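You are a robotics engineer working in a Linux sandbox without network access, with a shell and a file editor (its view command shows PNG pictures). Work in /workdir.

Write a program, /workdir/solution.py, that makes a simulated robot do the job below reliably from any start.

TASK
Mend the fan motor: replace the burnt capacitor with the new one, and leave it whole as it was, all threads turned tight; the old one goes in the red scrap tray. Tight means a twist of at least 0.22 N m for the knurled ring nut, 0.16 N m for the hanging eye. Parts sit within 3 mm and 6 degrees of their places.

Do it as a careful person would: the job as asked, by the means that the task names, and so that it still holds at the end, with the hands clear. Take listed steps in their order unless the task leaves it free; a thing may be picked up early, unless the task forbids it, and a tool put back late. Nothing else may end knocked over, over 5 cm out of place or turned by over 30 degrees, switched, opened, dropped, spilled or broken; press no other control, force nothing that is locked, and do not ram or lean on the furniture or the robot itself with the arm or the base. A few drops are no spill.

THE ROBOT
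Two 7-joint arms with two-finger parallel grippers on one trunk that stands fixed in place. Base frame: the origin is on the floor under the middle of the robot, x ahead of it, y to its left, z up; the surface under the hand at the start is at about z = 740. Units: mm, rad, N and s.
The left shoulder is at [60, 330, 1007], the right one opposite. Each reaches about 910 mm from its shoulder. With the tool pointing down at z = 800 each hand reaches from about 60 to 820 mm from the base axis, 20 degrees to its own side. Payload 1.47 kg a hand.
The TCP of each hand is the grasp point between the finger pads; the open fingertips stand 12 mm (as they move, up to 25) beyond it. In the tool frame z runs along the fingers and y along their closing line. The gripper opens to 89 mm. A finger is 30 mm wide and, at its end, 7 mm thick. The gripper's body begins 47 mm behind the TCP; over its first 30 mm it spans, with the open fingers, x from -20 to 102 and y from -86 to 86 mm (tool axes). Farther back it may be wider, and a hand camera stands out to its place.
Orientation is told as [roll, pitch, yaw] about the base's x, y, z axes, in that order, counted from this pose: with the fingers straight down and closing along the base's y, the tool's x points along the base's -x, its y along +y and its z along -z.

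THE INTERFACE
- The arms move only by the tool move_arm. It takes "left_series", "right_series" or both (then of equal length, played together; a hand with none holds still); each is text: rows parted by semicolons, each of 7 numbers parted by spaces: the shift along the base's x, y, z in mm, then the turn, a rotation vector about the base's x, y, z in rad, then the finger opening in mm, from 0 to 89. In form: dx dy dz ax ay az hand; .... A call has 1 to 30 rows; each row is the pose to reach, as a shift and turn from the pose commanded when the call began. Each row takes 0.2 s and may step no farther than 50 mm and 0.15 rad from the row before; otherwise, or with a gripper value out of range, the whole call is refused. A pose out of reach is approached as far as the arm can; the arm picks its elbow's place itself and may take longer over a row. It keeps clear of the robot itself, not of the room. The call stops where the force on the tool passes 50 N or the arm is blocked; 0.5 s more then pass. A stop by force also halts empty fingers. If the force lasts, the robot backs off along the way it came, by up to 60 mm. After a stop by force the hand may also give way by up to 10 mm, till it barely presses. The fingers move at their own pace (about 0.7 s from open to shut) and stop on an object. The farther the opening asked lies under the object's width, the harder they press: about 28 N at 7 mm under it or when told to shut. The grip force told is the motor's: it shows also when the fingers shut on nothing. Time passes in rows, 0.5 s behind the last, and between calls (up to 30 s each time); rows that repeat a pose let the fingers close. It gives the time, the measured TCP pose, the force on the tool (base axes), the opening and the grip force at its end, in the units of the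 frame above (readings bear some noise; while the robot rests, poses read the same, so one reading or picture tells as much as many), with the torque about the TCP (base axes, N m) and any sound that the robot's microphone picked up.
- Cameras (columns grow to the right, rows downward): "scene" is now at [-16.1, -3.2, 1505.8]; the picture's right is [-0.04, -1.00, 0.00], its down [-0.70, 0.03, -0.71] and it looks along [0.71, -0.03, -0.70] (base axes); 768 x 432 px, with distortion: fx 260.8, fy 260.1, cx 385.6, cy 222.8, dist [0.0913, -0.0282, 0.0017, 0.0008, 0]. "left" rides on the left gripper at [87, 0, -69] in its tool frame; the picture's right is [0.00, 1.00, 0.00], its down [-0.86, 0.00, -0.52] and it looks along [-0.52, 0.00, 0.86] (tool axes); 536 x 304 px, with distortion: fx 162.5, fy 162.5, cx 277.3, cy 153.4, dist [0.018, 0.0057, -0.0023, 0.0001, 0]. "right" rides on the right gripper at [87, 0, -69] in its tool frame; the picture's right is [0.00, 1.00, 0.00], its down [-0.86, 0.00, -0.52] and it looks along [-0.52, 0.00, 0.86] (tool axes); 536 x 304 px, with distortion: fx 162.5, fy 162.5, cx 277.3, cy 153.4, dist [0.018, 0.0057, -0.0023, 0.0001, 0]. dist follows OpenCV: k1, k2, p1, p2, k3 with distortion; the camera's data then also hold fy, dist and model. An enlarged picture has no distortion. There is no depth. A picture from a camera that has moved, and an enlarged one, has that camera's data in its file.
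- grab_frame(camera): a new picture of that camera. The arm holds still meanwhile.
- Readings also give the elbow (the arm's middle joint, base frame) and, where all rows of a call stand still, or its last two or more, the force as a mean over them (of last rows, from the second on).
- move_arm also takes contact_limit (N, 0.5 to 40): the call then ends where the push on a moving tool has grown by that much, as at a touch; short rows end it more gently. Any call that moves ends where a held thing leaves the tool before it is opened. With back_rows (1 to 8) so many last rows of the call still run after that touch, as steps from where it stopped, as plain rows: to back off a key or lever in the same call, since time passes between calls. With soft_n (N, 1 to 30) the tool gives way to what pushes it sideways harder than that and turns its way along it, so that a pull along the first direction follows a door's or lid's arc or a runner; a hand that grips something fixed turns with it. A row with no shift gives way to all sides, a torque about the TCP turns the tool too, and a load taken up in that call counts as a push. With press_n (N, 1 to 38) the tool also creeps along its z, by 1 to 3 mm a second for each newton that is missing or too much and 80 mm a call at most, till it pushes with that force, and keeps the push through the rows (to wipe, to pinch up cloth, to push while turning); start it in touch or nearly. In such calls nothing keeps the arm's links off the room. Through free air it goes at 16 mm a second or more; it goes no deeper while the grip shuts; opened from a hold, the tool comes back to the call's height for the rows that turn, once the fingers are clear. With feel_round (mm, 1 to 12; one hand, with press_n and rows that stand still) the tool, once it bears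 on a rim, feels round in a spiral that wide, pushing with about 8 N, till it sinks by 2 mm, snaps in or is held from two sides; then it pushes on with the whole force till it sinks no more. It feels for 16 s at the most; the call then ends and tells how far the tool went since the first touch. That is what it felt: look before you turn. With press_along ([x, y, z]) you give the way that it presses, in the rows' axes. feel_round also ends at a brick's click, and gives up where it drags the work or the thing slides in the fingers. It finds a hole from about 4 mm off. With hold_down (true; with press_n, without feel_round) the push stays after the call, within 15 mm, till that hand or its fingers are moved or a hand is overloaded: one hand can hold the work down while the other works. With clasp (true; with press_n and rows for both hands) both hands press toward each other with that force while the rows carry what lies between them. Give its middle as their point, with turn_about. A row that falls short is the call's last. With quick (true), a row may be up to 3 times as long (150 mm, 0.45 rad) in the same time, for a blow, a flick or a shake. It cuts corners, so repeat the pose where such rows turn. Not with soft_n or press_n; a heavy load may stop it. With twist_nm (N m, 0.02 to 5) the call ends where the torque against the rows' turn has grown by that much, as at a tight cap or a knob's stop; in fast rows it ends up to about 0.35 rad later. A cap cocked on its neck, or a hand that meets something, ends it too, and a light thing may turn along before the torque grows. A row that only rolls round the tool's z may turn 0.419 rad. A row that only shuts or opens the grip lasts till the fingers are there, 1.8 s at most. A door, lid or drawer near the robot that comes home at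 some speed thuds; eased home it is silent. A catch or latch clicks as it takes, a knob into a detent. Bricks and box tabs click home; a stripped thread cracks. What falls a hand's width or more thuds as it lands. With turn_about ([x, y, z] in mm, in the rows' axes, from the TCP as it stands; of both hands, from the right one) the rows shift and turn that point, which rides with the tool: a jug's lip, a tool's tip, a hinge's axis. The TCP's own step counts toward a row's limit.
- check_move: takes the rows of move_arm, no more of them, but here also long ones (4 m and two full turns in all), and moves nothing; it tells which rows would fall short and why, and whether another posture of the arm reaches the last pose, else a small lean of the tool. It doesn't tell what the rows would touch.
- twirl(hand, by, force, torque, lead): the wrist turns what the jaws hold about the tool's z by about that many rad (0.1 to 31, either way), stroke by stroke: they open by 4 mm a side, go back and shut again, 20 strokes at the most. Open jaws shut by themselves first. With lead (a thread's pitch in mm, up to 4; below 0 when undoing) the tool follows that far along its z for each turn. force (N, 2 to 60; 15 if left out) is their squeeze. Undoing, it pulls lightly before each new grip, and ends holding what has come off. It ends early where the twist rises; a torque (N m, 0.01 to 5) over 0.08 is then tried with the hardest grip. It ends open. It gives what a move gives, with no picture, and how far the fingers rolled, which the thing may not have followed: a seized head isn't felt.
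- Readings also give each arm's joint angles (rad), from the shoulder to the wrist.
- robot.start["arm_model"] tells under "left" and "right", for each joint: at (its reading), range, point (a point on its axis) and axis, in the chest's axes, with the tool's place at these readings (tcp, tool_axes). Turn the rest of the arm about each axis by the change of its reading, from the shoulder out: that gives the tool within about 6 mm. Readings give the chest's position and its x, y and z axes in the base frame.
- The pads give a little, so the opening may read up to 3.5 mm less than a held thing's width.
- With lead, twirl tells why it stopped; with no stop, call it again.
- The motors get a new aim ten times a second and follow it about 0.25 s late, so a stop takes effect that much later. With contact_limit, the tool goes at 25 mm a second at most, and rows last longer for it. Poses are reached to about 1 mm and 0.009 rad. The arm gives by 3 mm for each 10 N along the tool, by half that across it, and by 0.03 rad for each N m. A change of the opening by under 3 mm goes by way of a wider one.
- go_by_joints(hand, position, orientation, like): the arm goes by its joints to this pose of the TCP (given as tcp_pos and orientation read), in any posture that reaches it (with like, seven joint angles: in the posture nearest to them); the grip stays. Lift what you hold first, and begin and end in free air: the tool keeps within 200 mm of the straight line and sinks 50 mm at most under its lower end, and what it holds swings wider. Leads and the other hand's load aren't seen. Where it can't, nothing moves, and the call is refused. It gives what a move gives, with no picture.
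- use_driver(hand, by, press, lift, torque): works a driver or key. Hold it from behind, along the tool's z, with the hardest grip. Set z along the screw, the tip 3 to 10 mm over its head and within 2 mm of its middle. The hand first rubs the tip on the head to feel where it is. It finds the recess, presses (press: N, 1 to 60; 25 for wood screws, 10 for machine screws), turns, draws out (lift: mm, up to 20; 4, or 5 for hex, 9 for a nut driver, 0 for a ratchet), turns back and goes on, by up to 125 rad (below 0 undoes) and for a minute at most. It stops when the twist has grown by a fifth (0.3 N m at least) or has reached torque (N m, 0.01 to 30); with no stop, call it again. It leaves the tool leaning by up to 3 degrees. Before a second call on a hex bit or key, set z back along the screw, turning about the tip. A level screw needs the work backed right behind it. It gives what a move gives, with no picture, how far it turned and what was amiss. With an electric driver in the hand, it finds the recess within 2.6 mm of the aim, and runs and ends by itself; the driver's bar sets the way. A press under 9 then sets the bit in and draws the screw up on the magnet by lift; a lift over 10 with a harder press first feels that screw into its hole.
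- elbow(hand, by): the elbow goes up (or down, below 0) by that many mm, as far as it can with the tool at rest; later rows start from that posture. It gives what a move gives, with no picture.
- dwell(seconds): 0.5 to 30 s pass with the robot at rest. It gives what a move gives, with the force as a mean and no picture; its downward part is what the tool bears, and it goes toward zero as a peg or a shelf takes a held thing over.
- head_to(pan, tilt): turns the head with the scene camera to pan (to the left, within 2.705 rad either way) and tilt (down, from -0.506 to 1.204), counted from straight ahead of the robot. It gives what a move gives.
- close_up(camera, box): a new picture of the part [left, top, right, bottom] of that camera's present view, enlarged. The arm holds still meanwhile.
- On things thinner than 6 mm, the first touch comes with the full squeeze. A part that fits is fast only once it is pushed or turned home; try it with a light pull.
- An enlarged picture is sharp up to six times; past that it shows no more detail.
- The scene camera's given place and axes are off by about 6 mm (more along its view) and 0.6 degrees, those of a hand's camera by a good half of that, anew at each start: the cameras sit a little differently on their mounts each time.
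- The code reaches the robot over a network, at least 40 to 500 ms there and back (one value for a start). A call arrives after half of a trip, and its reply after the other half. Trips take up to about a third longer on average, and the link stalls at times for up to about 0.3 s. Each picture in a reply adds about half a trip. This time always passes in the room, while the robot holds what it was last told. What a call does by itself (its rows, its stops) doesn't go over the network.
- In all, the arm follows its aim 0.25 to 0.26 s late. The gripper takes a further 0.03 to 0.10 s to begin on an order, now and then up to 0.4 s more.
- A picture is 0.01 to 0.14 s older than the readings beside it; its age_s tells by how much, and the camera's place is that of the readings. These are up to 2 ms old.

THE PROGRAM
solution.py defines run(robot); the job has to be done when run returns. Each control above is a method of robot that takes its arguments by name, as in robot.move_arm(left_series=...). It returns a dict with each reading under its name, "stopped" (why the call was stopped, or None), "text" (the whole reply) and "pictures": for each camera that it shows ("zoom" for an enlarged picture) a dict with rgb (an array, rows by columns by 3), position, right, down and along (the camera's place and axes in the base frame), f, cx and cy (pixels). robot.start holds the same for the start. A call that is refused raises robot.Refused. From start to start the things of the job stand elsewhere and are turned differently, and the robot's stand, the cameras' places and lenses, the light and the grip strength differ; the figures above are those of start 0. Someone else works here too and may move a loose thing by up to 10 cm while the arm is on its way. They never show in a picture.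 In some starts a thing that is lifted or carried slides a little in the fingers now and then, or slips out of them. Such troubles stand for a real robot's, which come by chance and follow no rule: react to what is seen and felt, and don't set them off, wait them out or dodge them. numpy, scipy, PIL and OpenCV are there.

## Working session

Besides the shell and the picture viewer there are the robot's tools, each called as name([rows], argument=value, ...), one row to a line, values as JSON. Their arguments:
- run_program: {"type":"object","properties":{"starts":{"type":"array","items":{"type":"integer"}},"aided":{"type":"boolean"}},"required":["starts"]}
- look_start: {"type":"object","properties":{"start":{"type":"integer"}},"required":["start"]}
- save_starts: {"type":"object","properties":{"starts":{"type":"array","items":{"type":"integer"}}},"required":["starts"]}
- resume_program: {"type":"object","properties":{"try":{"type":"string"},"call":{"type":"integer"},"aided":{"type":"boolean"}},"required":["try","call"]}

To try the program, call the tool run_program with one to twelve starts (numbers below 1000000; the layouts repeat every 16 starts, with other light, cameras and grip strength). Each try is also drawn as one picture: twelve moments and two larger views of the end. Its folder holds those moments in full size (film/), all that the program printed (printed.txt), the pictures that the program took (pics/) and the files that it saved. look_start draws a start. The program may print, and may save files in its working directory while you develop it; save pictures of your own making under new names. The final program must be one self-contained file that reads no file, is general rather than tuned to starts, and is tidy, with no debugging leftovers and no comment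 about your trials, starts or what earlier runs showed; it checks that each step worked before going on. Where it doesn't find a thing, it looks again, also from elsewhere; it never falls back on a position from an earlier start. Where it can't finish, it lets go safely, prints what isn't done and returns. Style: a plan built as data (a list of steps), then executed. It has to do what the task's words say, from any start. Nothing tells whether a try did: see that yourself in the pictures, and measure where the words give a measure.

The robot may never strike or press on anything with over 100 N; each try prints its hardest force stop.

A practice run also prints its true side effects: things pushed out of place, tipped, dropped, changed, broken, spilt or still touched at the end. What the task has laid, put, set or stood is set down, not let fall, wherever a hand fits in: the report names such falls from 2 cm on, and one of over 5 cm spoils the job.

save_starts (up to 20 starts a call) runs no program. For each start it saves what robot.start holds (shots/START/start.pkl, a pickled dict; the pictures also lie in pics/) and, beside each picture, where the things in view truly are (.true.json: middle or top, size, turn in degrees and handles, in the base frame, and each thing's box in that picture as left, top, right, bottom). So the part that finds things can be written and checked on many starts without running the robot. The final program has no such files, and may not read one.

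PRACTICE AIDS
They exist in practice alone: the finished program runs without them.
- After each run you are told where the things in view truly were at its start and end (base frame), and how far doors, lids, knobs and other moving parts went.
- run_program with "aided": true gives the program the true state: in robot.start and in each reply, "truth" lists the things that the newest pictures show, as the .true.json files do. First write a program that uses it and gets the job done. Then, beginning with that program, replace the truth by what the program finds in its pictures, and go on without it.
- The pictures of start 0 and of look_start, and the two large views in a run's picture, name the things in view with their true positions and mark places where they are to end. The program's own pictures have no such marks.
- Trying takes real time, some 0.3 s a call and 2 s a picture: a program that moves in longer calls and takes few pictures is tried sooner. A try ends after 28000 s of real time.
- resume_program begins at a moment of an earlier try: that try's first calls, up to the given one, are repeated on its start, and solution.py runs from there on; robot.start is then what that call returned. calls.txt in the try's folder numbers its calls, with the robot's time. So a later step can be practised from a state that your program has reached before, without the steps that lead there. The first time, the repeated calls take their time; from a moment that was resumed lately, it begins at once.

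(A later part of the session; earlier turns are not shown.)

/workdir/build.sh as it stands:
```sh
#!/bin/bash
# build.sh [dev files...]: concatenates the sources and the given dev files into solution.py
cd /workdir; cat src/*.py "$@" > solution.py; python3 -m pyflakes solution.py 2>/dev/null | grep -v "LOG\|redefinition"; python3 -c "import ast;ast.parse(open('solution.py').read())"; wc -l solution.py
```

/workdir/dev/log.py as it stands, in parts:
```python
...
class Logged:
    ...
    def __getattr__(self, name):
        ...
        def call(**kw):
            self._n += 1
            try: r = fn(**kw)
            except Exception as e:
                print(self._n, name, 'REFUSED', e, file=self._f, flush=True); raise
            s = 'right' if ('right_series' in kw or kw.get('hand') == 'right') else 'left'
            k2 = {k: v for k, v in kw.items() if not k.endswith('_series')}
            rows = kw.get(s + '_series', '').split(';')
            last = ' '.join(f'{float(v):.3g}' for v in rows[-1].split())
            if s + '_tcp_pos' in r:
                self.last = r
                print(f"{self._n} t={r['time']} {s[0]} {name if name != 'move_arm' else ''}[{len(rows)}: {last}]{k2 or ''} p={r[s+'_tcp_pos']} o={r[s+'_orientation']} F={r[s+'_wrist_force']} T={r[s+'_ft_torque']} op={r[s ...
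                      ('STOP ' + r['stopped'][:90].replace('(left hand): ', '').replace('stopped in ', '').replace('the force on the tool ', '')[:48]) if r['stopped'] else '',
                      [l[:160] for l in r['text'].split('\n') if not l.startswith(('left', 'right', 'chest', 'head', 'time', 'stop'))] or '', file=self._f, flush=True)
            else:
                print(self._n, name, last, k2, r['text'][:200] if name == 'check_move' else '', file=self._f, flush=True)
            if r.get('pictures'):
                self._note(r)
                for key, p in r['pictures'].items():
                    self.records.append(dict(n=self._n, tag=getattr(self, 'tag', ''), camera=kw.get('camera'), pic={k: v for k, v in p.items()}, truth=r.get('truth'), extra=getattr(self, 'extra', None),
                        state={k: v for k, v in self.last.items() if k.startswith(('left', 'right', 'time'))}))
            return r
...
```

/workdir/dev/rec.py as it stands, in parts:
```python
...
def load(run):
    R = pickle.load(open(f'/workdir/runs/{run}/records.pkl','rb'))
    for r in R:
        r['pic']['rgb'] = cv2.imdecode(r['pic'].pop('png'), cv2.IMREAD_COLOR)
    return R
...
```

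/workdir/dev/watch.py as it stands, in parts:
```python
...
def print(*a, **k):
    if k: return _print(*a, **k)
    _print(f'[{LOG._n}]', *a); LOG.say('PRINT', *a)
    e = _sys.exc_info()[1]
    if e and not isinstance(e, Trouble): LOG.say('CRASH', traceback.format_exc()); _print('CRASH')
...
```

View /workdir/runs/026_start74/film.png

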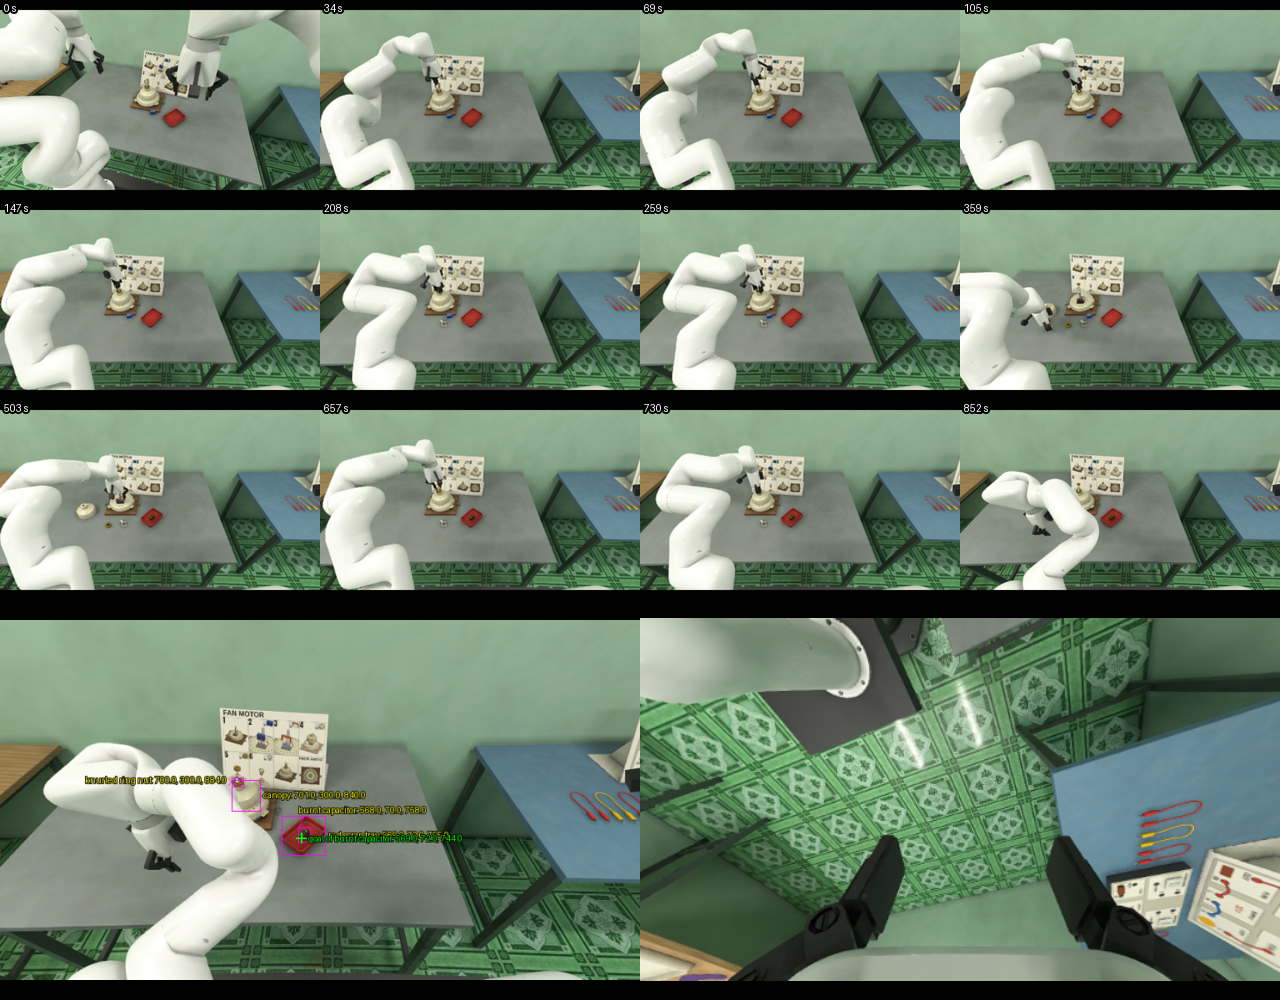

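```bash
cd /workdir && sed -i "s/j7={r\[s+'_joint angles'\]\[6\]:.2f}/j={np.round(r[s+'_joint angles'],2).tolist()} j7={r[s+'_joint angles'][6]:.2f}/" dev/log.py && cat dev/short.py && ./build.sh dev/watch.py dev/log.py
```

```text
import sys,re
# compact view of a log: short.py file from to
f=sys.argv[1]; a=int(sys.argv[2]) if len(sys.argv)>2 else 0; b=int(sys.argv[3]) if len(sys.argv)>3 else 10**9
n=0
for l in open(f):
    m=re.match(r'(\d+) ',l)
    if m: n=int(m.group(1))
    if a<=n<=b:
        l=l.rstrip().replace(', ',',').replace("'",'').replace('contact_limit','cl').replace('changed by as much as was asked','cl')
        l=re.sub(r' o=\[([^,]*),([^,]*),([^\]]*)\]',lambda m:' yaw=%.2f'%float(m.group(3))+('' if abs(float(m.group(1)))+abs(float(m.group(2)))<0.02 else ' tilt=%s,%s'%(m.group(1),m.group(2))),l)
        l=re.sub(r' T=\[[^,]*,[^,]*,([^\]]*)\]',r' Tz=\1',l)
        l=re.sub(r'F=\[([^\]]*)\]',lambda m:'F='+','.join('%.0f'%float(v) for v in m.group(1).split(',')),l)
        print(l[:260])
1671 solution.py
```

run_program(starts=[74,68,64], aided=true)

```text
start 74: the program ran to its end; ended at 1120 s after 616 calls; force stops 0; side effects: none; picture: runs/027_start74/film.png
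truly, at the start (base frame, mm): canopy middle [700.0, 300.0, 840.0], turned -90.0 degrees; new capacitor middle [583.0, 229.0, 754.0], turned -73.0 degrees; knurled ring nut middle [700.0, 300.0, 884.0], turned -90.0 degrees; hanging eye middle [700.0, 300.0, 920.0], turned -90.0 degrees; fan scrap tray top [569.0, 72.0, 744.0], turned 140.0 degrees
truly, at the end (base frame, mm): canopy middle [701.0, 300.0, 840.0], turned -90.0 degrees; new capacitor middle [669.0, 300.0, 820.0], turned -90.0 degrees; knurled ring nut middle [700.0, 300.0, 884.0], turned -166.0 degrees; hanging eye middle [700.0, 300.0, 920.0], turned -87.0 degrees; burnt capacitor middle [572.0, 72.0, 758.0], turned -39.0 degrees; fan scrap tray top [569.0, 72.0, 744.0], turned 140.0 degrees
[259] Trouble: the clip slipped out of the fingers.
[455] Trouble: the hanging eye slipped out of the fingers.
[514] Trouble: the hanging eye does not go into its place.
[616] The fan motor is mended.

start 68: the program ran to its end; ended at 976 s after 493 calls; force stops 0; side effects: none; picture: runs/027_start68/film.png
truly, at the start (base frame, mm): canopy middle [600.0, 250.0, 840.0], turned -90.0 degrees; new capacitor middle [600.0, 50.0, 754.0], turned 164.0 degrees; knurled ring nut middle [600.0, 250.0, 884.0], turned -90.0 degrees; hanging eye middle [600.0, 250.0, 920.0], turned -90.0 degrees; fan scrap tray top [560.0, -54.0, 744.0], turned -180.0 degrees; red scrap tray middle [560.0, -54.0, 755.0], turned -180.0 degrees
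truly, at the end (base frame, mm): canopy middle [601.0, 250.0, 840.0], turned -94.0 degrees; new capacitor middle [569.0, 250.0, 820.0], turned -89.0 degrees; knurled ring nut middle [600.0, 250.0, 884.0], turned 179.0 degrees; hanging eye middle [600.0, 250.0, 920.0], turned 98.0 degrees; burnt capacitor middle [562.0, -51.0, 758.0], turned -1.0 degrees; fan scrap tray top [560.0, -54.0, 744.0], turned -180.0 degrees
[202] Trouble: the burnt capacitor slipped out of the fingers.
[493] The fan motor is mended.

start 64: the program ran to its end; ended at 814 s after 470 calls; force stops 0; side effects: none; picture: runs/027_start64/film.png
truly, at the start (base frame, mm): canopy middle [700.0, 150.0, 840.0], turned -90.0 degrees; new capacitor middle [556.0, 76.0, 754.0], turned -96.0 degrees; knurled ring nut middle [700.0, 150.0, 884.0], turned -90.0 degrees; hanging eye middle [700.0, 150.0, 920.0], turned -90.0 degrees; fan scrap tray top [730.0, -210.0, 744.0], turned -90.0 degrees
truly, at the end (base frame, mm): canopy middle [701.0, 150.0, 840.0], turned -89.0 degrees; new capacitor middle [669.0, 150.0, 820.0], turned -90.0 degrees; knurled ring nut middle [700.0, 150.0, 884.0], turned -166.0 degrees; hanging eye middle [700.0, 150.0, 920.0], turned 96.0 degrees; burnt capacitor middle [742.0, -222.0, 758.0], turned -90.0 degrees; fan scrap tray top [730.0, -210.0, 744.0], turned -90.0 degrees
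[470] The fan motor is mended.
```

```bash
cd /workdir && cat > solution.py <<'EOF'
def run(robot):
    print(robot.start['text'][:900])
    print(robot.start['arm_model']['left'] if 'arm_model' in robot.start else robot.start.keys())
    print(robot.check_move(left_series="0 0 50 0 0 0 89")['text'])
EOF
cat runs/026_start74/printed.txt | head -3; python3 dev/short.py runs/027_start74/log.txt 440 470 | cut -c1-250
```

```text
Trouble: the hanging eye slipped out of the fingers.
Trouble: the hanging eye slipped out of the fingers.
Trouble: the left hand did not get to its goal.
440 t=790.9 l [4: 0 0 0 0 0 -0.05 0] p=[699.9,300.2,904.8] yaw=-1.63 F=2,-0,-0 Tz=0.32 op=35.2 j=[0.21,0.66,-0.23,1.31,0.16,1.19,1.48] j7=1.48
441 t=792.7 l [1: 0 0 0 0 0 0 52] p=[699.5,300.2,905.2] yaw=-1.64 F=-0,0,-0 Tz=-0.03 op=52.2 j=[0.21,0.66,-0.23,1.31,0.15,1.19,1.47] j7=1.47
442 t=794.1 l [3: 0 0 25 0 0 0 52] p=[699.1,300.8,930.1] yaw=-1.64 F=0,-0,-0 Tz=-0.05 op=52.2 j=[0.2,0.64,-0.24,1.27,0.15,1.25,1.47] j7=1.47
   # ===== mount hanging eye
443 t=795.5 l [1: 0 0 20.7 0 0 0 89] p=[700.7,300.0,951.9] yaw=-1.64 F=0,0,1 Tz=0.0 op=88.5 j=[0.2,0.64,-0.24,1.2,0.15,1.32,1.48] j7=1.48
444 t=796.8 l [3: -60.7 -0.452 -1.09 -0.0001 -0.0035 -0.303 89] p=[639.4,300.0,949.8] yaw=-1.94 F=1,0,0 Tz=-0.03 op=88.5 j=[0.22,0.39,-0.2,1.59,0.08,1.17,1.2] j7=1.20
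445 t=798.7 l [6: -137 -3.37 -105 0.0014 0.0015 -0.703 89] p=[504.6,297.3,845.4] yaw=-2.65 F=-1,-0,0 Tz=-0.02 op=88.5 j=[0.2,0.1,-0.13,2.3,0.02,0.74,0.56] j7=0.56
446 close_up  {camera: left,box: [200,110,346,192]}
447 t=802.0 l [12: -3.34 -3.55 -0.475 -0.0028 -0.0015 -1.6 89] p=[498.8,293.2,843.2] yaw=2.04 F=-0,-0,0 Tz=-0.01 op=88.5 j=[0.11,0.09,-0.03,2.32,0.0,0.73,-1.02] j7=-1.02
448 close_up  {camera: left,box: [196,106,347,192]}
   # FIT hanging eye 2 views [500.2,295.7,740.3] tilt 0 levels [740.0] score 0.82 o 0.66 f 0.74 GOOD ERR [0.2,-0.3,-0.2] yaw 0 true tilt 0 at [500.0,296.0,766.0] cpu 4.6
   # PICK hanging eye left tool [0.0,0.0,46.0] lean 0.00 width 8 tipping 0.00
449 t=807.8 l [1: 1.44 2.52 -9.81 -0.0004 -0.0013 0.0023 55] p=[500.1,295.5,834.2] yaw=2.04 F=0,-0,0 Tz=-0.01 op=55.0 j=[0.11,0.11,-0.03,2.33,0.0,0.7,-1.02] j7=-1.02
450 t=810.4 l [10: 0.137 0.221 -47.9 0.0009 -0.0018 -0.0017 55]{cl: 8} p=[501.0,294.5,786.4] yaw=2.04 F=-0,-0,0 Tz=0.0 op=55.0 j=[0.11,0.22,-0.03,2.35,0.01,0.56,-1.03] j7=-1.03
451 t=811.2 l [1: -0.611 0.977 -0.0889 0.0003 0.0029 0.0002 55] p=[500.1,296.0,786.7] yaw=2.04 F=-0,-0,1 Tz=0.04 op=55.0 j=[0.11,0.22,-0.03,2.36,0.01,0.56,-1.03] j7=-1.03
452 t=812.5 l [1: 0 0 0 0 0 0 0] p=[500.0,296.4,786.6] yaw=2.04 F=-0,-0,-0 Tz=0.01 op=8.5 j=[0.11,0.22,-0.03,2.36,0.01,0.56,-1.03] j7=-1.03
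453 t=813.7 l [3: 0 0 22 0 0 0 0] p=[499.7,296.5,809.1] yaw=2.04 F=-1,-1,-1 Tz=0.04 op=8.5 j=[0.1,0.17,-0.03,2.34,0.01,0.63,-1.03] j7=-1.03
454 t=816.8 l [16: 165 2.27 166 0.0085 -0.0019 2.2 0] p=[614.7,298.1,923.9] yaw=-2.71 F=0,0,2 Tz=0.0 op=0.0 j=[0.22,0.33,-0.18,1.75,0.06,1.07,0.44] j7=0.45 STOP row 13 the held thing left the tool; the command [heard: thud]
455 t=817.9 l [1: 0 0 0 0 0 0 20] p=[613.9,298.5,922.2] yaw=-2.72 F=0,0,-0 Tz=-0.03 op=20.2 j=[0.22,0.33,-0.18,1.75,0.06,1.07,0.44] j7=0.44
   # PRINT Trouble: the hanging eye slipped out of the fingers.
456 t=821.4 l [14: 1.51 -2.05 16.9 -0.133 -0.307 -1.59 89] p=[616.2,295.1,938.2] yaw=1.96 tilt=0.003,0.297 F=0,0,0 Tz=0.0 op=88.7 j=[-0.08,0.24,0.05,1.86,0.33,0.96,-1.4] j7=-1.40
457 close_up  {camera: left,box: [224,123,329,183]}
458 t=825.2 l [15: 0.687 4.86 0.888 0.0017 -0.0043 1.6 89] p=[615.9,301.1,940.6] yaw=-2.72 tilt=0.0,0.296 F=-0,-1,1 Tz=0.0 op=88.7 j=[0.22,0.15,-0.13,2.03,-0.19,0.72,0.65] j7=0.65
459 close_up  {camera: left,box: [226,122,329,180]}
   # FIT hanging eye 2 views [568.5,308.6,801.3] tilt 3 levels [740.0,753.0,802.0,860.0] score 0.12 o 0.32 f 0.54 BAD ERR [34.5,-29.3,77.7] yaw -57 true tilt 102 at [535.0,337.0,749.0] cpu 7.1
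460 t=834.0 l [3: 8.32 2.22 -6.9 -0.122 0.27 -0 89] p=[623.9,303.2,933.8] yaw=-2.72 F=0,0,1 Tz=-0.01 op=88.7 j=[0.14,0.34,-0.11,1.7,0.04,1.09,0.44] j7=0.45
461 close_up  {camera: left,box: [0,0,536,304]}
   # SIGHT hanging eye [[549.0,336.0,766.0],[452.0,-48.0,766.0],[442.0,-124.0,766.0],[614.0,141.0,781.0],[540.0,88.0,785.0],[693.0,400.0,805.0]] t 102 at [535.0,337.0,749.0]
462 t=837.3 l [8: -49.9 20.6 -52.7 0.0019 0.0084 -1.08 89] p=[575.6,324.1,879.5] yaw=2.48 F=1,-0,1 Tz=-0.01 op=88.7 j=[0.0,0.25,0.01,1.99,-0.01,0.9,-0.64] j7=-0.64
463 t=838.9 l [4: -25.7 9.66 -34.6 -0.0034 0.0012 -0.52 89] p=[549.5,333.0,845.9] yaw=1.96 F=0,-0,0 Tz=0.01 op=88.7 j=[-0.07,0.23,0.06,2.13,-0.03,0.78,-1.17] j7=-1.17
464 close_up  {camera: left,box: [198,104,349,190]}
465 t=842.3 l [12: 1.56 3.56 -0.975 -0.0041 -0.0044 1.6 89] p=[549.6,337.4,844.4] yaw=-2.72 F=-0,0,-1 Tz=0.0 op=88.7 j=[0.09,0.23,-0.11,2.14,0.04,0.78,0.37] j7=0.37
466 close_up  {camera: left,box: [199,104,350,190]}
   # FIT hanging eye 2 views [560.0,334.7,754.4] tilt 102 levels [740.0] score 0.99 o 0.67 f 0.76 GOOD ERR [0.2,-0.3,0.1] yaw 0 true tilt 102 at [535.0,337.0,749.0] cpu 4.8
467 t=849.8 l [8: -14.3 1.37 -16.2 0.0033 0.0067 1.1 89] p=[535.3,338.5,829.2] yaw=-1.62 F=-0,-0,0 Tz=-0.01 op=88.7 j=[0.21,0.23,-0.24,2.2,0.08,0.73,1.45] j7=1.45
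468 close_up  {camera: left,box: [197,99,359,191]}
469 t=853.0 l [12: 17.4 -3.26 24.7 -0.0033 -0.0029 -1.6 89] p=[553.4,334.9,853.5] yaw=3.05 F=-1,0,-0 Tz=0.0 op=88.7 j=[0.04,0.22,-0.05,2.11,0.01,0.8,-0.11] j7=-0.11
470 close_up  {camera: left,box: [210,110,346,187]}
   # FIT hanging eye 2 views [560.3,334.7,754.4] tilt 102 levels [740.0] score 1.23 o 0.72 f 0.74 GOOD ERR [0.4,-0.3,0.1] yaw 0 true tilt 102 at [535.0,337.0,749.0] cpu 4.2
   # PICK hanging eye left tool [0.0,19.3,22.8] lean 0.20 width 38 tipping 0.00
```

resume_program(try="026_start74", call=447)

```text
start 74: the program ran to its end; ended at 806 s after 1 calls; force stops 0; side effects: none; picture: runs/028_start74/film.png
truly, at the start (base frame, mm): canopy middle [700.0, 300.0, 840.0], turned -90.0 degrees; new capacitor middle [583.0, 229.0, 754.0], turned -73.0 degrees; knurled ring nut middle [700.0, 300.0, 884.0], turned -90.0 degrees; hanging eye middle [700.0, 300.0, 920.0], turned -90.0 degrees; fan scrap tray top [569.0, 72.0, 744.0], turned 140.0 degrees
truly, at the end (base frame, mm): canopy middle [700.0, 301.0, 840.0], turned -88.0 degrees; new capacitor middle [578.0, 211.0, 754.0], turned -67.0 degrees; knurled ring nut middle [700.0, 300.0, 884.0], turned 131.0 degrees; hanging eye middle [561.0, 262.0, 748.0], turned 46.0 degrees; burnt capacitor middle [569.0, 71.0, 758.0], turned -40.0 degrees; fan scrap tray top [569.0, 72.0, 744.0], turned 140.0 degrees; red scrap tray middle [569.0, 72.0, 755.0], turned 140.0 degrees; leaflet middle [918.0, 200.0, 873.0], turned -96.0 degrees
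time: 805.6
left_tcp_pos: [481.2, 268.0, 894.9]
left_orientation: [-0.445, -0.12, -2.878]
left_wrist_force: [-0.6, -0.1, 0.4]
left_ft_torque: [0.0, 0.0, -0.02]
left_opening: 88.9
left_gripper_force: 0.1
left_joint angles: [-2.025, -0.284, 2.271, 2.023, -0.124, 1.253, 0.525]
left_elbow: [148.8, 245.5, 1278.1]
right_tcp_pos: [271.0, -539.6, 1149.5]
right_orientation: [-0.002, 0.0, -1.925]
right_wrist_force: [-0.6, 0.2, 0.0]
right_ft_torque: [0.04, -0.01, 0.0]
right_opening: 88.7
right_gripper_force: 0.0
right_joint angles: [0.143, -0.717, -0.534, 2.004, -0.349, 1.772, -1.566]
right_elbow: [-93.6, -376.8, 1257.7]
left joints allow a turn about the tool's z of: [3.665, -3.491]
chest position: [0.0, 0.0, 1007.0]
chest axes: [[1.0, 0.0, -0.0001], [0.0, 1.0, 0.0001], [0.0001, -0.0001, 1.0]]
head pan, tilt: [0.002, 0.799]
hardest press of base, trunk or arm so far: 56 N
stops so far: 2
{'at': [-1.24407, -0.25534, 0.7477, 1.67447, 0.17191, 1.65457, 2.64295], 'range': [[-3.05433, 3.05433], [-2.02458, 2.05949], [-3.05433, 3.05433], [-0.05236, 3.15905], [-3.05433, 3.05433], [-1.65806, 3.10669], [-3.05433, 3.05433]], 'point': [[60.0, 330.0, 0.0], [60.0, 330.0, 0.0], [36.2, 259.9, 283.5], [82.0, 283.7, 293.2], [382.6, 432.0, 398.1], [382.6, 432.0, 398.1], [449.3, 468.4, 301.1]], 'axis': [[0.0, 0.0, -1.0], [-0.9471, 0.321, 0.0], [0.0811, 0.2392, -0.9676], [-0.4833, 0.8584, 0.1717], [-0.8754, -0.476, -0.0842], [-0.4778, 0.8785, 0.0013], [0.0003, -0.0013, 1.0]], 'slides': [False, False, False, False, False, False, False], 'tcp': [449.3, 468.6, 151.3], 'tool_axes': [[-1.0, 0.0005, 0.0003], [0.0005, 1.0, 0.0013], [-0.0003, 0.0013, -1.0]]}
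every row is in reach
```

```bash
cd /workdir && cat > solution.py <<'EOF'
def show(r):
    print(' | '.join(l for l in r['text'].split('\n') if not l.startswith(('right','chest','head','left_wrist','left_ft','left_grip')))[:700])
def run(robot):
    show(robot.start)
    rows='; '.join(f'{-20*k} {25*k} {25*k} 0 0 0 89' for k in range(1,9))
    print(robot.check_move(left_series=rows)['text'])
    show(robot.move_arm(left_series=rows))
    show(robot.move_arm(left_series='0 0 30 0 0 0 89; 0 0 60 0 0 0 89'))
    try:
        show(robot.go_by_joints(hand='left',position=[270,540,1150],orientation=[0,0,-2.4],like=[-0.7,-0.4,0,1.8,0,1.7,0]))
    except Exception as e: print('REF',e)
EOF
sed -n '436,500p' runs/026_start74/calls.txt | awk '{printf "%s:%s ",$1,$2}'
```

```text
436:789.5 437:790.5 438:792.0 439:793.2 440:797.5 441:800.6 442:801.6 443:802.8 444:804.2 445:806.4 446:810.8 447:811.7 448:812.5 449:813.4 450:814.2 451:815.1 452:815.9 453:816.8 454:817.6 455:818.5 456:819.3 457:820.1 458:820.9 459:821.8 460:822.7 461:823.5 462:824.3 463:825.2 464:826.0 465:826.9 466:827.7 467:828.5 468:829.4 469:830.2 470:831.1 471:831.9 472:832.8 473:833.6 474:834.4 475:835.3 476:836.1 477:837.0 478:837.8 479:838.6 480:839.5 481:840.3 482:841.1 483:842.0 484:842.9 485:843.7 486:844.5 487:845.4 488:846.2 489:847.1 490:847.9 491:848.7 492:849.6 493:850.5 494:851.3 495:852.1 
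```

resume_program(try="026_start74", call=455)

```text
start 74: the program ran to its end; ended at 826 s after 4 calls; force stops 0; side effects: none; picture: runs/029_start74/film.png
truly, at the start (base frame, mm): canopy middle [700.0, 300.0, 840.0], turned -90.0 degrees; new capacitor middle [583.0, 229.0, 754.0], turned -73.0 degrees; knurled ring nut middle [700.0, 300.0, 884.0], turned -90.0 degrees; hanging eye middle [700.0, 300.0, 920.0], turned -90.0 degrees; fan scrap tray top [569.0, 72.0, 744.0], turned 140.0 degrees
truly, at the end (base frame, mm): canopy middle [700.0, 301.0, 840.0], turned -88.0 degrees; new capacitor middle [578.0, 211.0, 754.0], turned -67.0 degrees; knurled ring nut middle [700.0, 300.0, 884.0], turned 131.0 degrees; hanging eye middle [561.0, 262.0, 748.0], turned 46.0 degrees; burnt capacitor middle [569.0, 71.0, 758.0], turned -40.0 degrees; fan scrap tray top [569.0, 72.0, 744.0], turned 140.0 degrees
time: 819.2 | left_tcp_pos: [508.3, 223.9, 882.6] | left_orientation: [0.426, -0.316, 0.341] | left_opening: 88.9 | left_joint angles: [-1.559, -2.018, 1.136, 2.065, 1.361, 1.812, 3.058] | left_elbow: [106.8, 56.5, 900.1] | left hand out of reach, approached as far as the arm can: row 1 (row 1: joint 2, 7 at its end (1 is at the shoulder); short by 6.0 mm and 0.087 rad) | left joints allow a turn about the tool's z of: [6.283, 0.0] | hardest press of base, trunk or arm so far: 56 N | stops so far: 2
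every row is in reach
time: 821.5 | left_tcp_pos: [348.3, 426.5, 1080.2] | left_orientation: [0.422, -0.318, 0.338] | left_opening: 88.9 | left_joint angles: [-1.583, -1.569, 0.728, 2.433, 0.747, 1.567, 2.454] | left_elbow: [96.6, 39.6, 1046.1] | left joints allow a turn about the tool's z of: [6.283, -0.873] | hardest press of base, trunk or arm so far: 56 N | stops so far: 2
time: 822.5 | left_tcp_pos: [347.7, 423.5, 1141.4] | left_orientation: [0.425, -0.316, 0.34] | left_opening: 88.9 | left_joint angles: [-1.632, -1.44, 0.635, 2.253, 0.646, 1.627, 2.456] | left_elbow: [110.6, 46.1, 1086.4] | left joints allow a turn about the tool's z of: [6.283, -1.222] | hardest press of base, trunk or arm so far: 56 N | stops so far: 2
time: 826.0 | left_tcp_pos: [270.3, 540.2, 1150.2] | left_orientation: [0.0, 0.0, -2.402] | left_opening: 88.9 | left_joint angles: [-0.579, -0.567, -0.131, 2.023, -0.072, 1.681, 0.044] | left_elbow: [-37.7, 270.6, 1280.3] | hardest press of base, trunk or arm so far: 56 N | stops so far: 2
```

```bash
cd /workdir && cat > dev/joints.py <<'EOF'
import re,sys,numpy as np
for run in sys.argv[1:]:
    J={'l':[],'r':[]}
    for l in open(run+'/log.txt'):
        m=re.match(r'(\d+) t=\S+ (\w) .* j=\[([^\]]*)\]',l)
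        if m: J[m.group(2)].append([int(m.group(1))]+[float(v) for v in m.group(3).split(',')])
    for s in J:
        a=np.array(J[s])
        if len(a)>3: print(run[5:],s,'min',a[:,1:].min(0),'max',a[:,1:].max(0),'worst j3 at',int(a[np.abs(a[:,3]).argmax(),0]))
EOF
python3 dev/joints.py runs/027*; python3 dev/short.py runs/027_start74/log.txt 471 530 | sed 's/ j=\[[^]]*\]//' | cut -c1-230; python3 - <<'EOF'
import pickle
for k in range(16):
    s=pickle.load(open(f'/workdir/shots/{k}/start.pkl','rb')); print(k,s['left_joint angles'],s['right_joint angles'])
EOF
```

```text
027_start64 l min [-0.91 -0.83 -0.62  0.85 -0.79  0.58 -2.71] max [0.62 0.98 1.01 2.41 0.36 1.85 2.59] worst j3 at 320
027_start64 r min [-0.22 -0.68 -0.49  1.03 -0.3   0.48 -1.62] max [0.39 0.92 0.16 2.   0.02 1.75 0.39] worst j3 at 2
027_start68 l min [-0.92 -0.94 -0.66  1.22 -0.96  0.4  -3.  ] max [0.88 0.94 1.48 2.76 0.42 1.93 2.69] worst j3 at 341
027_start74 l min [-1.42 -0.68 -0.65  1.   -1.17  0.24 -2.93] max [1.02 1.13 1.66 2.41 1.07 1.76 2.73] worst j3 at 12
471 t=858.7 l [2: -19.3 1.93 -39.5 -0.0189 -0.198 0.0053 60] p=[533.8,337.2,815.2] yaw=3.06 tilt=0.0,0.199 F=-0,1,0 Tz=-0.03 op=60.0 j7=-0.15
472 t=860.0 l [2: 0.27 -0.369 -6.47 -0.0001 -0.001 -0.0055 60]{cl: 8} p=[533.5,336.9,807.1] yaw=3.06 tilt=0.0,0.204 F=0,0,-1 Tz=-0.01 op=60.0 j7=-0.17
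473 t=862.3 l [8: 0.57 -0.0693 -38.6 0.0003 0.004 0.0035 60]{cl: 8} p=[535.2,335.8,769.4] yaw=3.06 tilt=0.0,0.204 F=-0,-0,-1 Tz=-0.01 op=60.0 j7=-0.17
474 t=863.1 l [1: -0.904 0.825 -0.743 0.0003 0.0032 -0.0036 60] p=[533.9,337.0,769.4] yaw=3.06 tilt=0.0,0.196 F=1,0,1 Tz=-0.02 op=60.0 j7=-0.18
475 t=864.0 l [1: 0.136 -0.135 -0.743 -0.0003 -0.0032 -0.0044 60] p=[534.0,337.1,768.1] yaw=3.06 tilt=0.0,0.196 F=0,-1,0 Tz=-0.05 op=60.0 j7=-0.19
476 t=865.5 l [1: 0 0 0 0 0 0 0] p=[534.0,337.1,768.1] yaw=3.06 tilt=0.0,0.196 F=1,-0,0 Tz=0.02 op=38.0 j7=-0.19
477 t=866.7 l [3: 0 0 22 0 0 0 0] p=[535.4,337.7,789.7] yaw=3.06 tilt=0.0,0.196 F=0,0,-0 Tz=0.04 op=38.0 j7=-0.18
   # SET hanging eye [510.7,321.4,754.4] yaw 0.44
478 t=867.6 l [1: 0 0 24.6 0 0 0 0] p=[532.5,336.7,812.6] yaw=3.06 tilt=0.0,0.194 F=0,0,-0 Tz=-0.02 op=38.0 j7=-0.16
479 t=870.0 l [9: -33.1 8.63 -19.5 -0.0012 -0.0017 -1.05 0] p=[501.7,346.2,794.3] yaw=2.01 tilt=0.005,0.206 F=-0,1,-1 Tz=-0.01 op=38.0 j7=-1.52
480 t=873.3 l [16: -0 -0 -38.2 0 0 0 0]{cl: 4.0} p=[502.2,346.8,768.2] yaw=2.01 tilt=0.005,0.206 F=-1,0,-1 Tz=0.0 op=38.0 j7=-1.54 STOP row 13 cl; the
481 t=874.5 l [1: 0 0 0 0 0 0 50] p=[501.1,346.5,768.2] yaw=2.01 tilt=0.005,0.206 F=1,-0,0 Tz=-0.01 op=50.0 j7=-1.54
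482 t=875.7 l [3: 0 0 45 0 0 0 50] p=[501.5,346.6,813.1] yaw=2.01 tilt=0.003,0.204 F=-0,-0,0 Tz=-0.01 op=50.0 j7=-1.50
483 t=879.0 l [13: 3.26 -0.304 15.1 0.0822 0.21 1.54 89] p=[503.2,345.1,828.6] yaw=-2.73 F=0,1,0 Tz=0.0 op=89.0 j7=0.37
484 close_up  {camera: left,box: [198,102,349,188]}
485 t=882.3 l [12: -1.26 2.28 -0.391 0.0035 -0.0001 1.6 89] p=[503.5,348.4,828.4] yaw=-1.13 F=0,-0,0 Tz=-0.01 op=89.0 j7=1.95
486 close_up  {camera: left,box: [197,106,347,191]}
   # FIT hanging eye 2 views [511.0,321.8,754.4] tilt 102 levels [740.0] score 1.22 o 0.68 f 0.73 GOOD ERR [-0.1,-1.0,1.1] yaw -4 true tilt 102 at [502.0,346.0,748.0] cpu 3.4
   # PICK hanging eye left tool [0.0,23.0,29.9] lean 0.61 width 38 tipping 1.70
487 t=887.7 l [5: -4.91 5.06 -17.4 -0.558 -0.239 -0.0675 60] p=[499.7,352.5,810.0] yaw=-1.20 tilt=0.0,-0.607 F=0,-0,-0 Tz=-0.01 op=60.0 j7=0.89
488 t=890.0 l [8: -1.11 0.956 -39.3 -0.0047 -0.0018 -0.001 60]{cl: 8} p=[497.7,353.9,772.8] yaw=-1.20 tilt=-0.002,-0.607 F=-1,-1,0 Tz=-0.03 op=60.0 j7=0.79
489 t=890.8 l [1: 0.709 -0.355 -1.68 -0.0032 -0.0027 -0.0007 60] p=[498.1,354.2,770.9] yaw=-1.19 tilt=-0.005,-0.614 F=1,1,1 Tz=0.0 op=60.0 j7=0.78
490 t=891.6 l [1: 0.389 -0.596 -0.164 0.0027 -0.0025 -0.0009 60] p=[498.3,353.0,769.5] yaw=-1.21 tilt=0.003,-0.618 F=-0,1,-1 Tz=0.0 op=60.0 j7=0.76
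491 t=892.5 l [1: 0.229 0.364 0.956 0.0038 0.0036 0.0066 60] p=[499.4,354.0,770.5] yaw=-1.20 tilt=0.0,-0.607 F=-0,-0,1 Tz=0.02 op=60.0 j7=0.78
492 t=894.0 l [1: 0 0 0 0 0 0 0] p=[499.1,354.0,770.5] yaw=-1.20 tilt=-0.002,-0.607 F=0,-0,0 Tz=0.0 op=38.2 j7=0.78
493 t=895.2 l [3: 0 0 22 0 0 0 0] p=[499.2,352.3,792.1] yaw=-1.20 tilt=-0.002,-0.606 F=-0,0,0 Tz=0.01 op=38.2 j7=0.84
   # SET hanging eye [500.0,360.0,740.3] yaw 2.99
494 t=899.5 l [18: -2.62 -14.9 3.39 1.78 0.198 -0.377 0] p=[495.9,338.5,796.2] yaw=-1.71 tilt=0.009,1.169 F=1,-0,-0 Tz=-0.03 op=38.2 j7=2.57
495 t=902.6 l [16: -0 -0 -37.7 0 0 0 0]{cl: 4.0} p=[495.9,338.3,771.1] yaw=-1.71 tilt=0.011,1.169 F=-0,1,0 Tz=-0.03 op=38.2 j7=2.60 STOP row 13 cl; the
496 t=903.7 l [1: 0 0 0 0 0 0 50] p=[495.9,338.3,771.1] yaw=-1.71 tilt=0.011,1.169 F=-0,-1,-1 Tz=0.01 op=50.0 j7=2.60
497 t=905.0 l [3: 0 0 45 0 0 0 50] p=[494.9,338.2,817.8] yaw=-1.71 tilt=0.011,1.169 F=1,-1,-0 Tz=0.0 op=50.0 j7=2.55
498 t=905.9 l [1: 0 0 16.1 0 0 0 89] p=[494.7,338.2,833.9] yaw=-1.71 tilt=0.011,1.168 F=-0,1,0 Tz=0.03 op=88.8 j7=2.53
499 t=908.3 l [9: 4.9 24.8 11 -1.16 0.163 0.0234 89] p=[500.9,362.2,843.5] yaw=-1.70 F=1,-1,0 Tz=0.0 op=88.8 j7=1.30
500 close_up  {camera: left,box: [196,100,359,192]}
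501 t=911.7 l [12: 0.503 -1.58 1.43 -0.0004 -0.0031 -1.6 89] p=[501.4,361.2,844.3] yaw=3.00 F=-1,0,1 Tz=-0.06 op=88.8 j7=-0.27
502 close_up  {camera: left,box: [198,101,359,192]}
   # FIT hanging eye 2 views [501.8,361.0,740.3] tilt 0 levels [740.0] score 0.85 o 0.72 f 0.70 GOOD ERR [-0.2,-0.0,-0.2] yaw 0 true tilt 0 at [502.0,361.0,766.0] cpu 4.8
   # PICK hanging eye left tool [0.0,0.0,46.0] lean 0.00 width 8 tipping 0.00
503 t=918.2 l [1: 0.416 -0.247 -10.9 0.0042 0.0015 0.0595 55] p=[501.2,362.1,833.6] yaw=3.05 F=0,1,1 Tz=0.01 op=54.7 j7=-0.23
504 t=920.9 l [10: 0.616 -1.15 -47.3 0.0042 0.0016 0.0085 55]{cl: 8} p=[501.9,360.9,787.0] yaw=3.06 F=1,0,0 Tz=0.01 op=54.7 j7=-0.27
505 t=922.1 l [1: 0 0 0 0 0 0 0] p=[501.8,360.8,787.0] yaw=3.06 F=0,0,-0 Tz=0.02 op=8.6 j7=-0.27
506 t=923.3 l [3: 0 0 22 0 0 0 0] p=[501.4,360.1,807.8] yaw=3.06 F=0,0,-1 Tz=0.01 op=8.6 j7=-0.24
507 t=924.5 l [2: 19.9 -6.01 25.8 -0.0003 -0.0006 0.165 0] p=[521.8,354.7,834.3] yaw=-3.05 F=1,0,-0 Tz=0.01 op=8.6 j7=-0.05
508 t=926.9 l [9: 143 -44.2 141 -0.0026 0.0026 1.2 0] p=[664.0,311.8,974.1] yaw=-1.86 F=-0,0,-2 Tz=0.0 op=8.6 j7=1.14
509 t=928.1 l [3: 35.9 -11.8 0.9 0 0 0.293 0] p=[699.3,298.5,975.5] yaw=-1.57 F=-0,0,-0 Tz=-0.02 op=8.6 j7=1.44
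510 t=929.9 l [2: 0.604 1.46 -8.5 -0.002 -0.003 0.0003 0]{cl: 8} p=[700.5,299.4,966.4] yaw=-1.57 F=-1,1,-1 Tz=-0.04 op=8.6 j7=1.43
511 t=931.6 l [4: -0 -0 -8.9 0 0 0 0]{cl: 4.0} p=[700.4,300.2,960.9] yaw=-1.57 F=-4,0,1 Tz=0.0 op=8.6 j7=1.43 STOP row 4 cl; the c
512 t=934.2 l [10: 0 0 0 0 0 0 0]{press_n: 5.0,soft_n: 3} p=[700.3,300.2,960.9] yaw=-1.57 F=-2,0,4 Tz=0.0 op=8.6 j7=1.43
513 t=951.0 l [3: 0 0 0 0 0 0 0]{press_n: 8,feel_round: 5} p=[699.4,300.2,960.2] yaw=-1.56 tilt=0.023,-0.009 F=4,0,4 Tz=0.0 op=8.6 j7=1.43  [the left tool went since the first touch: [-0.6,0.2,-0.7]]
514 t=951.9 l [1: -0.666 0.0818 6.79 0 0 0 0] p=[698.5,300.4,960.8] yaw=-1.56 tilt=0.023,-0.009 F=6,-0,-2 Tz=0.02 op=8.6 j7=1.43
   # PRINT Trouble: the hanging eye does not go into its place.
515 t=953.1 l [3: 0 0 6 0 0 0 0]{cl: 6} p=[697.0,300.3,967.1] yaw=-1.56 tilt=0.023,-0.007 F=3,-0,-1 Tz=-0.02 op=8.6 j7=1.44
   # SET hanging eye [500.0,296.0,740.3] yaw -1.57
516 t=953.9 l [1: 0 0 8.17 0 0 0 0] p=[696.1,301.6,976.6] yaw=-1.56 F=0,0,-3 Tz=0.0 op=8.6 j7=1.44
517 t=955.5 l [1: -33.6 -2.05 -1.82 -0.0011 -0.0046 0.0001 0] p=[662.1,299.6,975.7] yaw=-1.57 tilt=0.019,-0.005 F=-0,-0,-1 Tz=0.0 op=8.6 j7=1.44
518 t=957.4 l [6: -162 -3.6 -164 0.0029 0.021 0.0091 0] p=[501.4,293.1,812.6] yaw=-1.56 F=0,-0,-0 Tz=-0.03 op=8.6 j7=1.51
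519 t=959.2 l [16: -0 -0 -37.6 0 0 0 0]{cl: 4.0} p=[500.8,296.4,801.3] yaw=-1.56 F=0,0,-0 Tz=-0.04 op=8.6 j7=1.48 STOP row 6 cl; the c
520 t=960.2 l [1: 0 0 0 0 0 0 20] p=[500.8,296.5,801.3] yaw=-1.55 F=-0,-1,-0 Tz=-0.02 op=20.0 j7=1.49
521 t=961.5 l [3: 0 0 45 0 0 0 20] p=[500.5,296.1,844.5] yaw=-1.55 F=-0,0,0 Tz=-0.02 op=20.0 j7=1.58
522 t=964.7 l [12: 2.36 0.262 0.425 0.0055 -0.0055 -1.6 89] p=[503.1,295.5,846.2] yaw=3.13 F=0,-0,-0 Tz=0.01 op=88.8 j7=0.01
523 close_up  {camera: left,box: [196,100,358,191]}
524 t=967.9 l [12: -2.36 3.01 -1.27 -0.0032 -0.0016 1.6 89] p=[499.0,299.3,845.4] yaw=-1.55 F=-0,-1,-0 Tz=-0.04 op=88.8 j7=1.60
525 close_up  {camera: left,box: [198,101,359,192]}
   # FIT hanging eye 2 views [501.3,295.8,740.3] tilt 0 levels [740.0] score 0.88 o 0.71 f 0.74 GOOD ERR [0.3,-0.2,-0.2] yaw 1 true tilt 0 at [501.0,296.0,766.0] cpu 4.7
526 t=976.2 l [12: 4.39 -3.4 -0.475 -0.0025 0.0054 -1.55 89] p=[504.6,296.4,845.0] yaw=-3.10 F=1,0,1 Tz=0.01 op=88.8 j7=0.06
527 close_up  {camera: left,box: [196,101,357,192]}
528 t=979.4 l [12: -3.3 -2.68 -0.075 0.004 -0.0038 -1.6 89] p=[501.5,293.8,845.3] yaw=1.58 F=-0,-0,-0 Tz=-0.01 op=88.8 j7=-1.51
529 close_up  {camera: left,box: [197,99,359,191]}
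   # FIT hanging eye 2 views [501.6,295.7,740.3] tilt 0 levels [740.0] score 0.87 o 0.70 f 0.74 GOOD ERR [0.6,-0.3,-0.2] yaw 1 true tilt 0 at [501.0,296.0,766.0] cpu 3.9
   # PICK hanging eye left tool [0.0,0.0,46.0] lean 0.00 width 8 tipping 0.00
530 t=984.6 l [1: 0.0619 1.91 -11.9 -0.0041 0.0049 0.0116 55] p=[500.8,295.0,833.9] yaw=1.60 F=-1,1,-1 Tz=0.03 op=54.7 j7=-1.51
0 [1.203, -0.691, -0.443, 1.911, -0.29, 1.861, -2.375] [0.695, -0.169, -0.052, 1.527, -0.009, 1.784, -2.499]
1 [0.981, -0.681, -0.356, 2.105, -0.223, 1.682, -2.468] [0.756, -0.209, -0.103, 1.644, -0.021, 1.705, -2.489]
2 [1.089, -0.435, -0.398, 1.866, -0.164, 1.679, -2.435] [1.234, -0.452, -0.48, 1.66, -0.213, 1.881, -2.412]
3 [1.307, -0.581, -0.546, 2.019, -0.29, 1.63, -2.323] [1.236, -0.426, -0.485, 1.632, -0.204, 1.885, -2.417]
4 [-1.143, -0.606, 0.672, 1.955, 0.365, 1.676, 2.616] [0.604, -0.073, 0.066, 1.379, 0.005, 1.836, -2.47]
5 [1.438, -0.757, -0.838, 1.864, -0.552, 1.803, -2.524] [0.733, -0.251, 0.094, 1.749, 0.023, 1.642, -2.316]
6 [1.168, -0.661, -0.421, 1.84, -0.269, 1.908, -2.403] [0.721, -0.086, 0.157, 1.396, 0.014, 1.831, -2.26]
7 [1.019, -0.744, -0.346, 1.913, -0.246, 1.932, -2.47] [0.581, -0.136, 0.073, 1.527, 0.01, 1.751, -2.487]
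8 [1.045, -0.468, -0.374, 1.925, -0.166, 1.656, -2.447] [0.768, -0.225, -0.105, 1.749, -0.024, 1.618, -2.478]
9 [1.218, -0.712, -0.456, 1.96, -0.302, 1.829, -2.358] [0.653, -0.157, -0.014, 1.503, -0.002, 1.798, -2.503]
10 [1.513, -1.045, -0.59, 1.943, -0.585, 2.08, -2.265] [0.84, -0.065, 0.054, 1.354, 0.003, 1.852, -2.248]
11 [1.438, -0.86, -0.766, 1.936, -0.579, 1.854, -2.443] [0.724, -0.244, 0.096, 1.703, 0.023, 1.682, -2.32]
12 [1.014, -0.553, -0.353, 1.824, -0.19, 1.84, -2.484] [0.579, -0.145, 0.056, 1.494, 0.009, 1.794, -2.505]
13 [1.023, -0.379, -0.347, 1.819, -0.127, 1.681, -2.457] [1.07, -0.422, -0.386, 1.929, -0.155, 1.606, -2.431]
14 [0.974, -0.443, -0.33, 1.67, -0.147, 1.894, -2.513] [0.696, -0.195, -0.037, 1.691, -0.007, 1.646, -2.482]
15 [1.173, -0.599, -0.468, 2.061, -0.257, 1.625, -2.379] [0.723, -0.218, -0.058, 1.801, -0.012, 1.559, -2.475]
```

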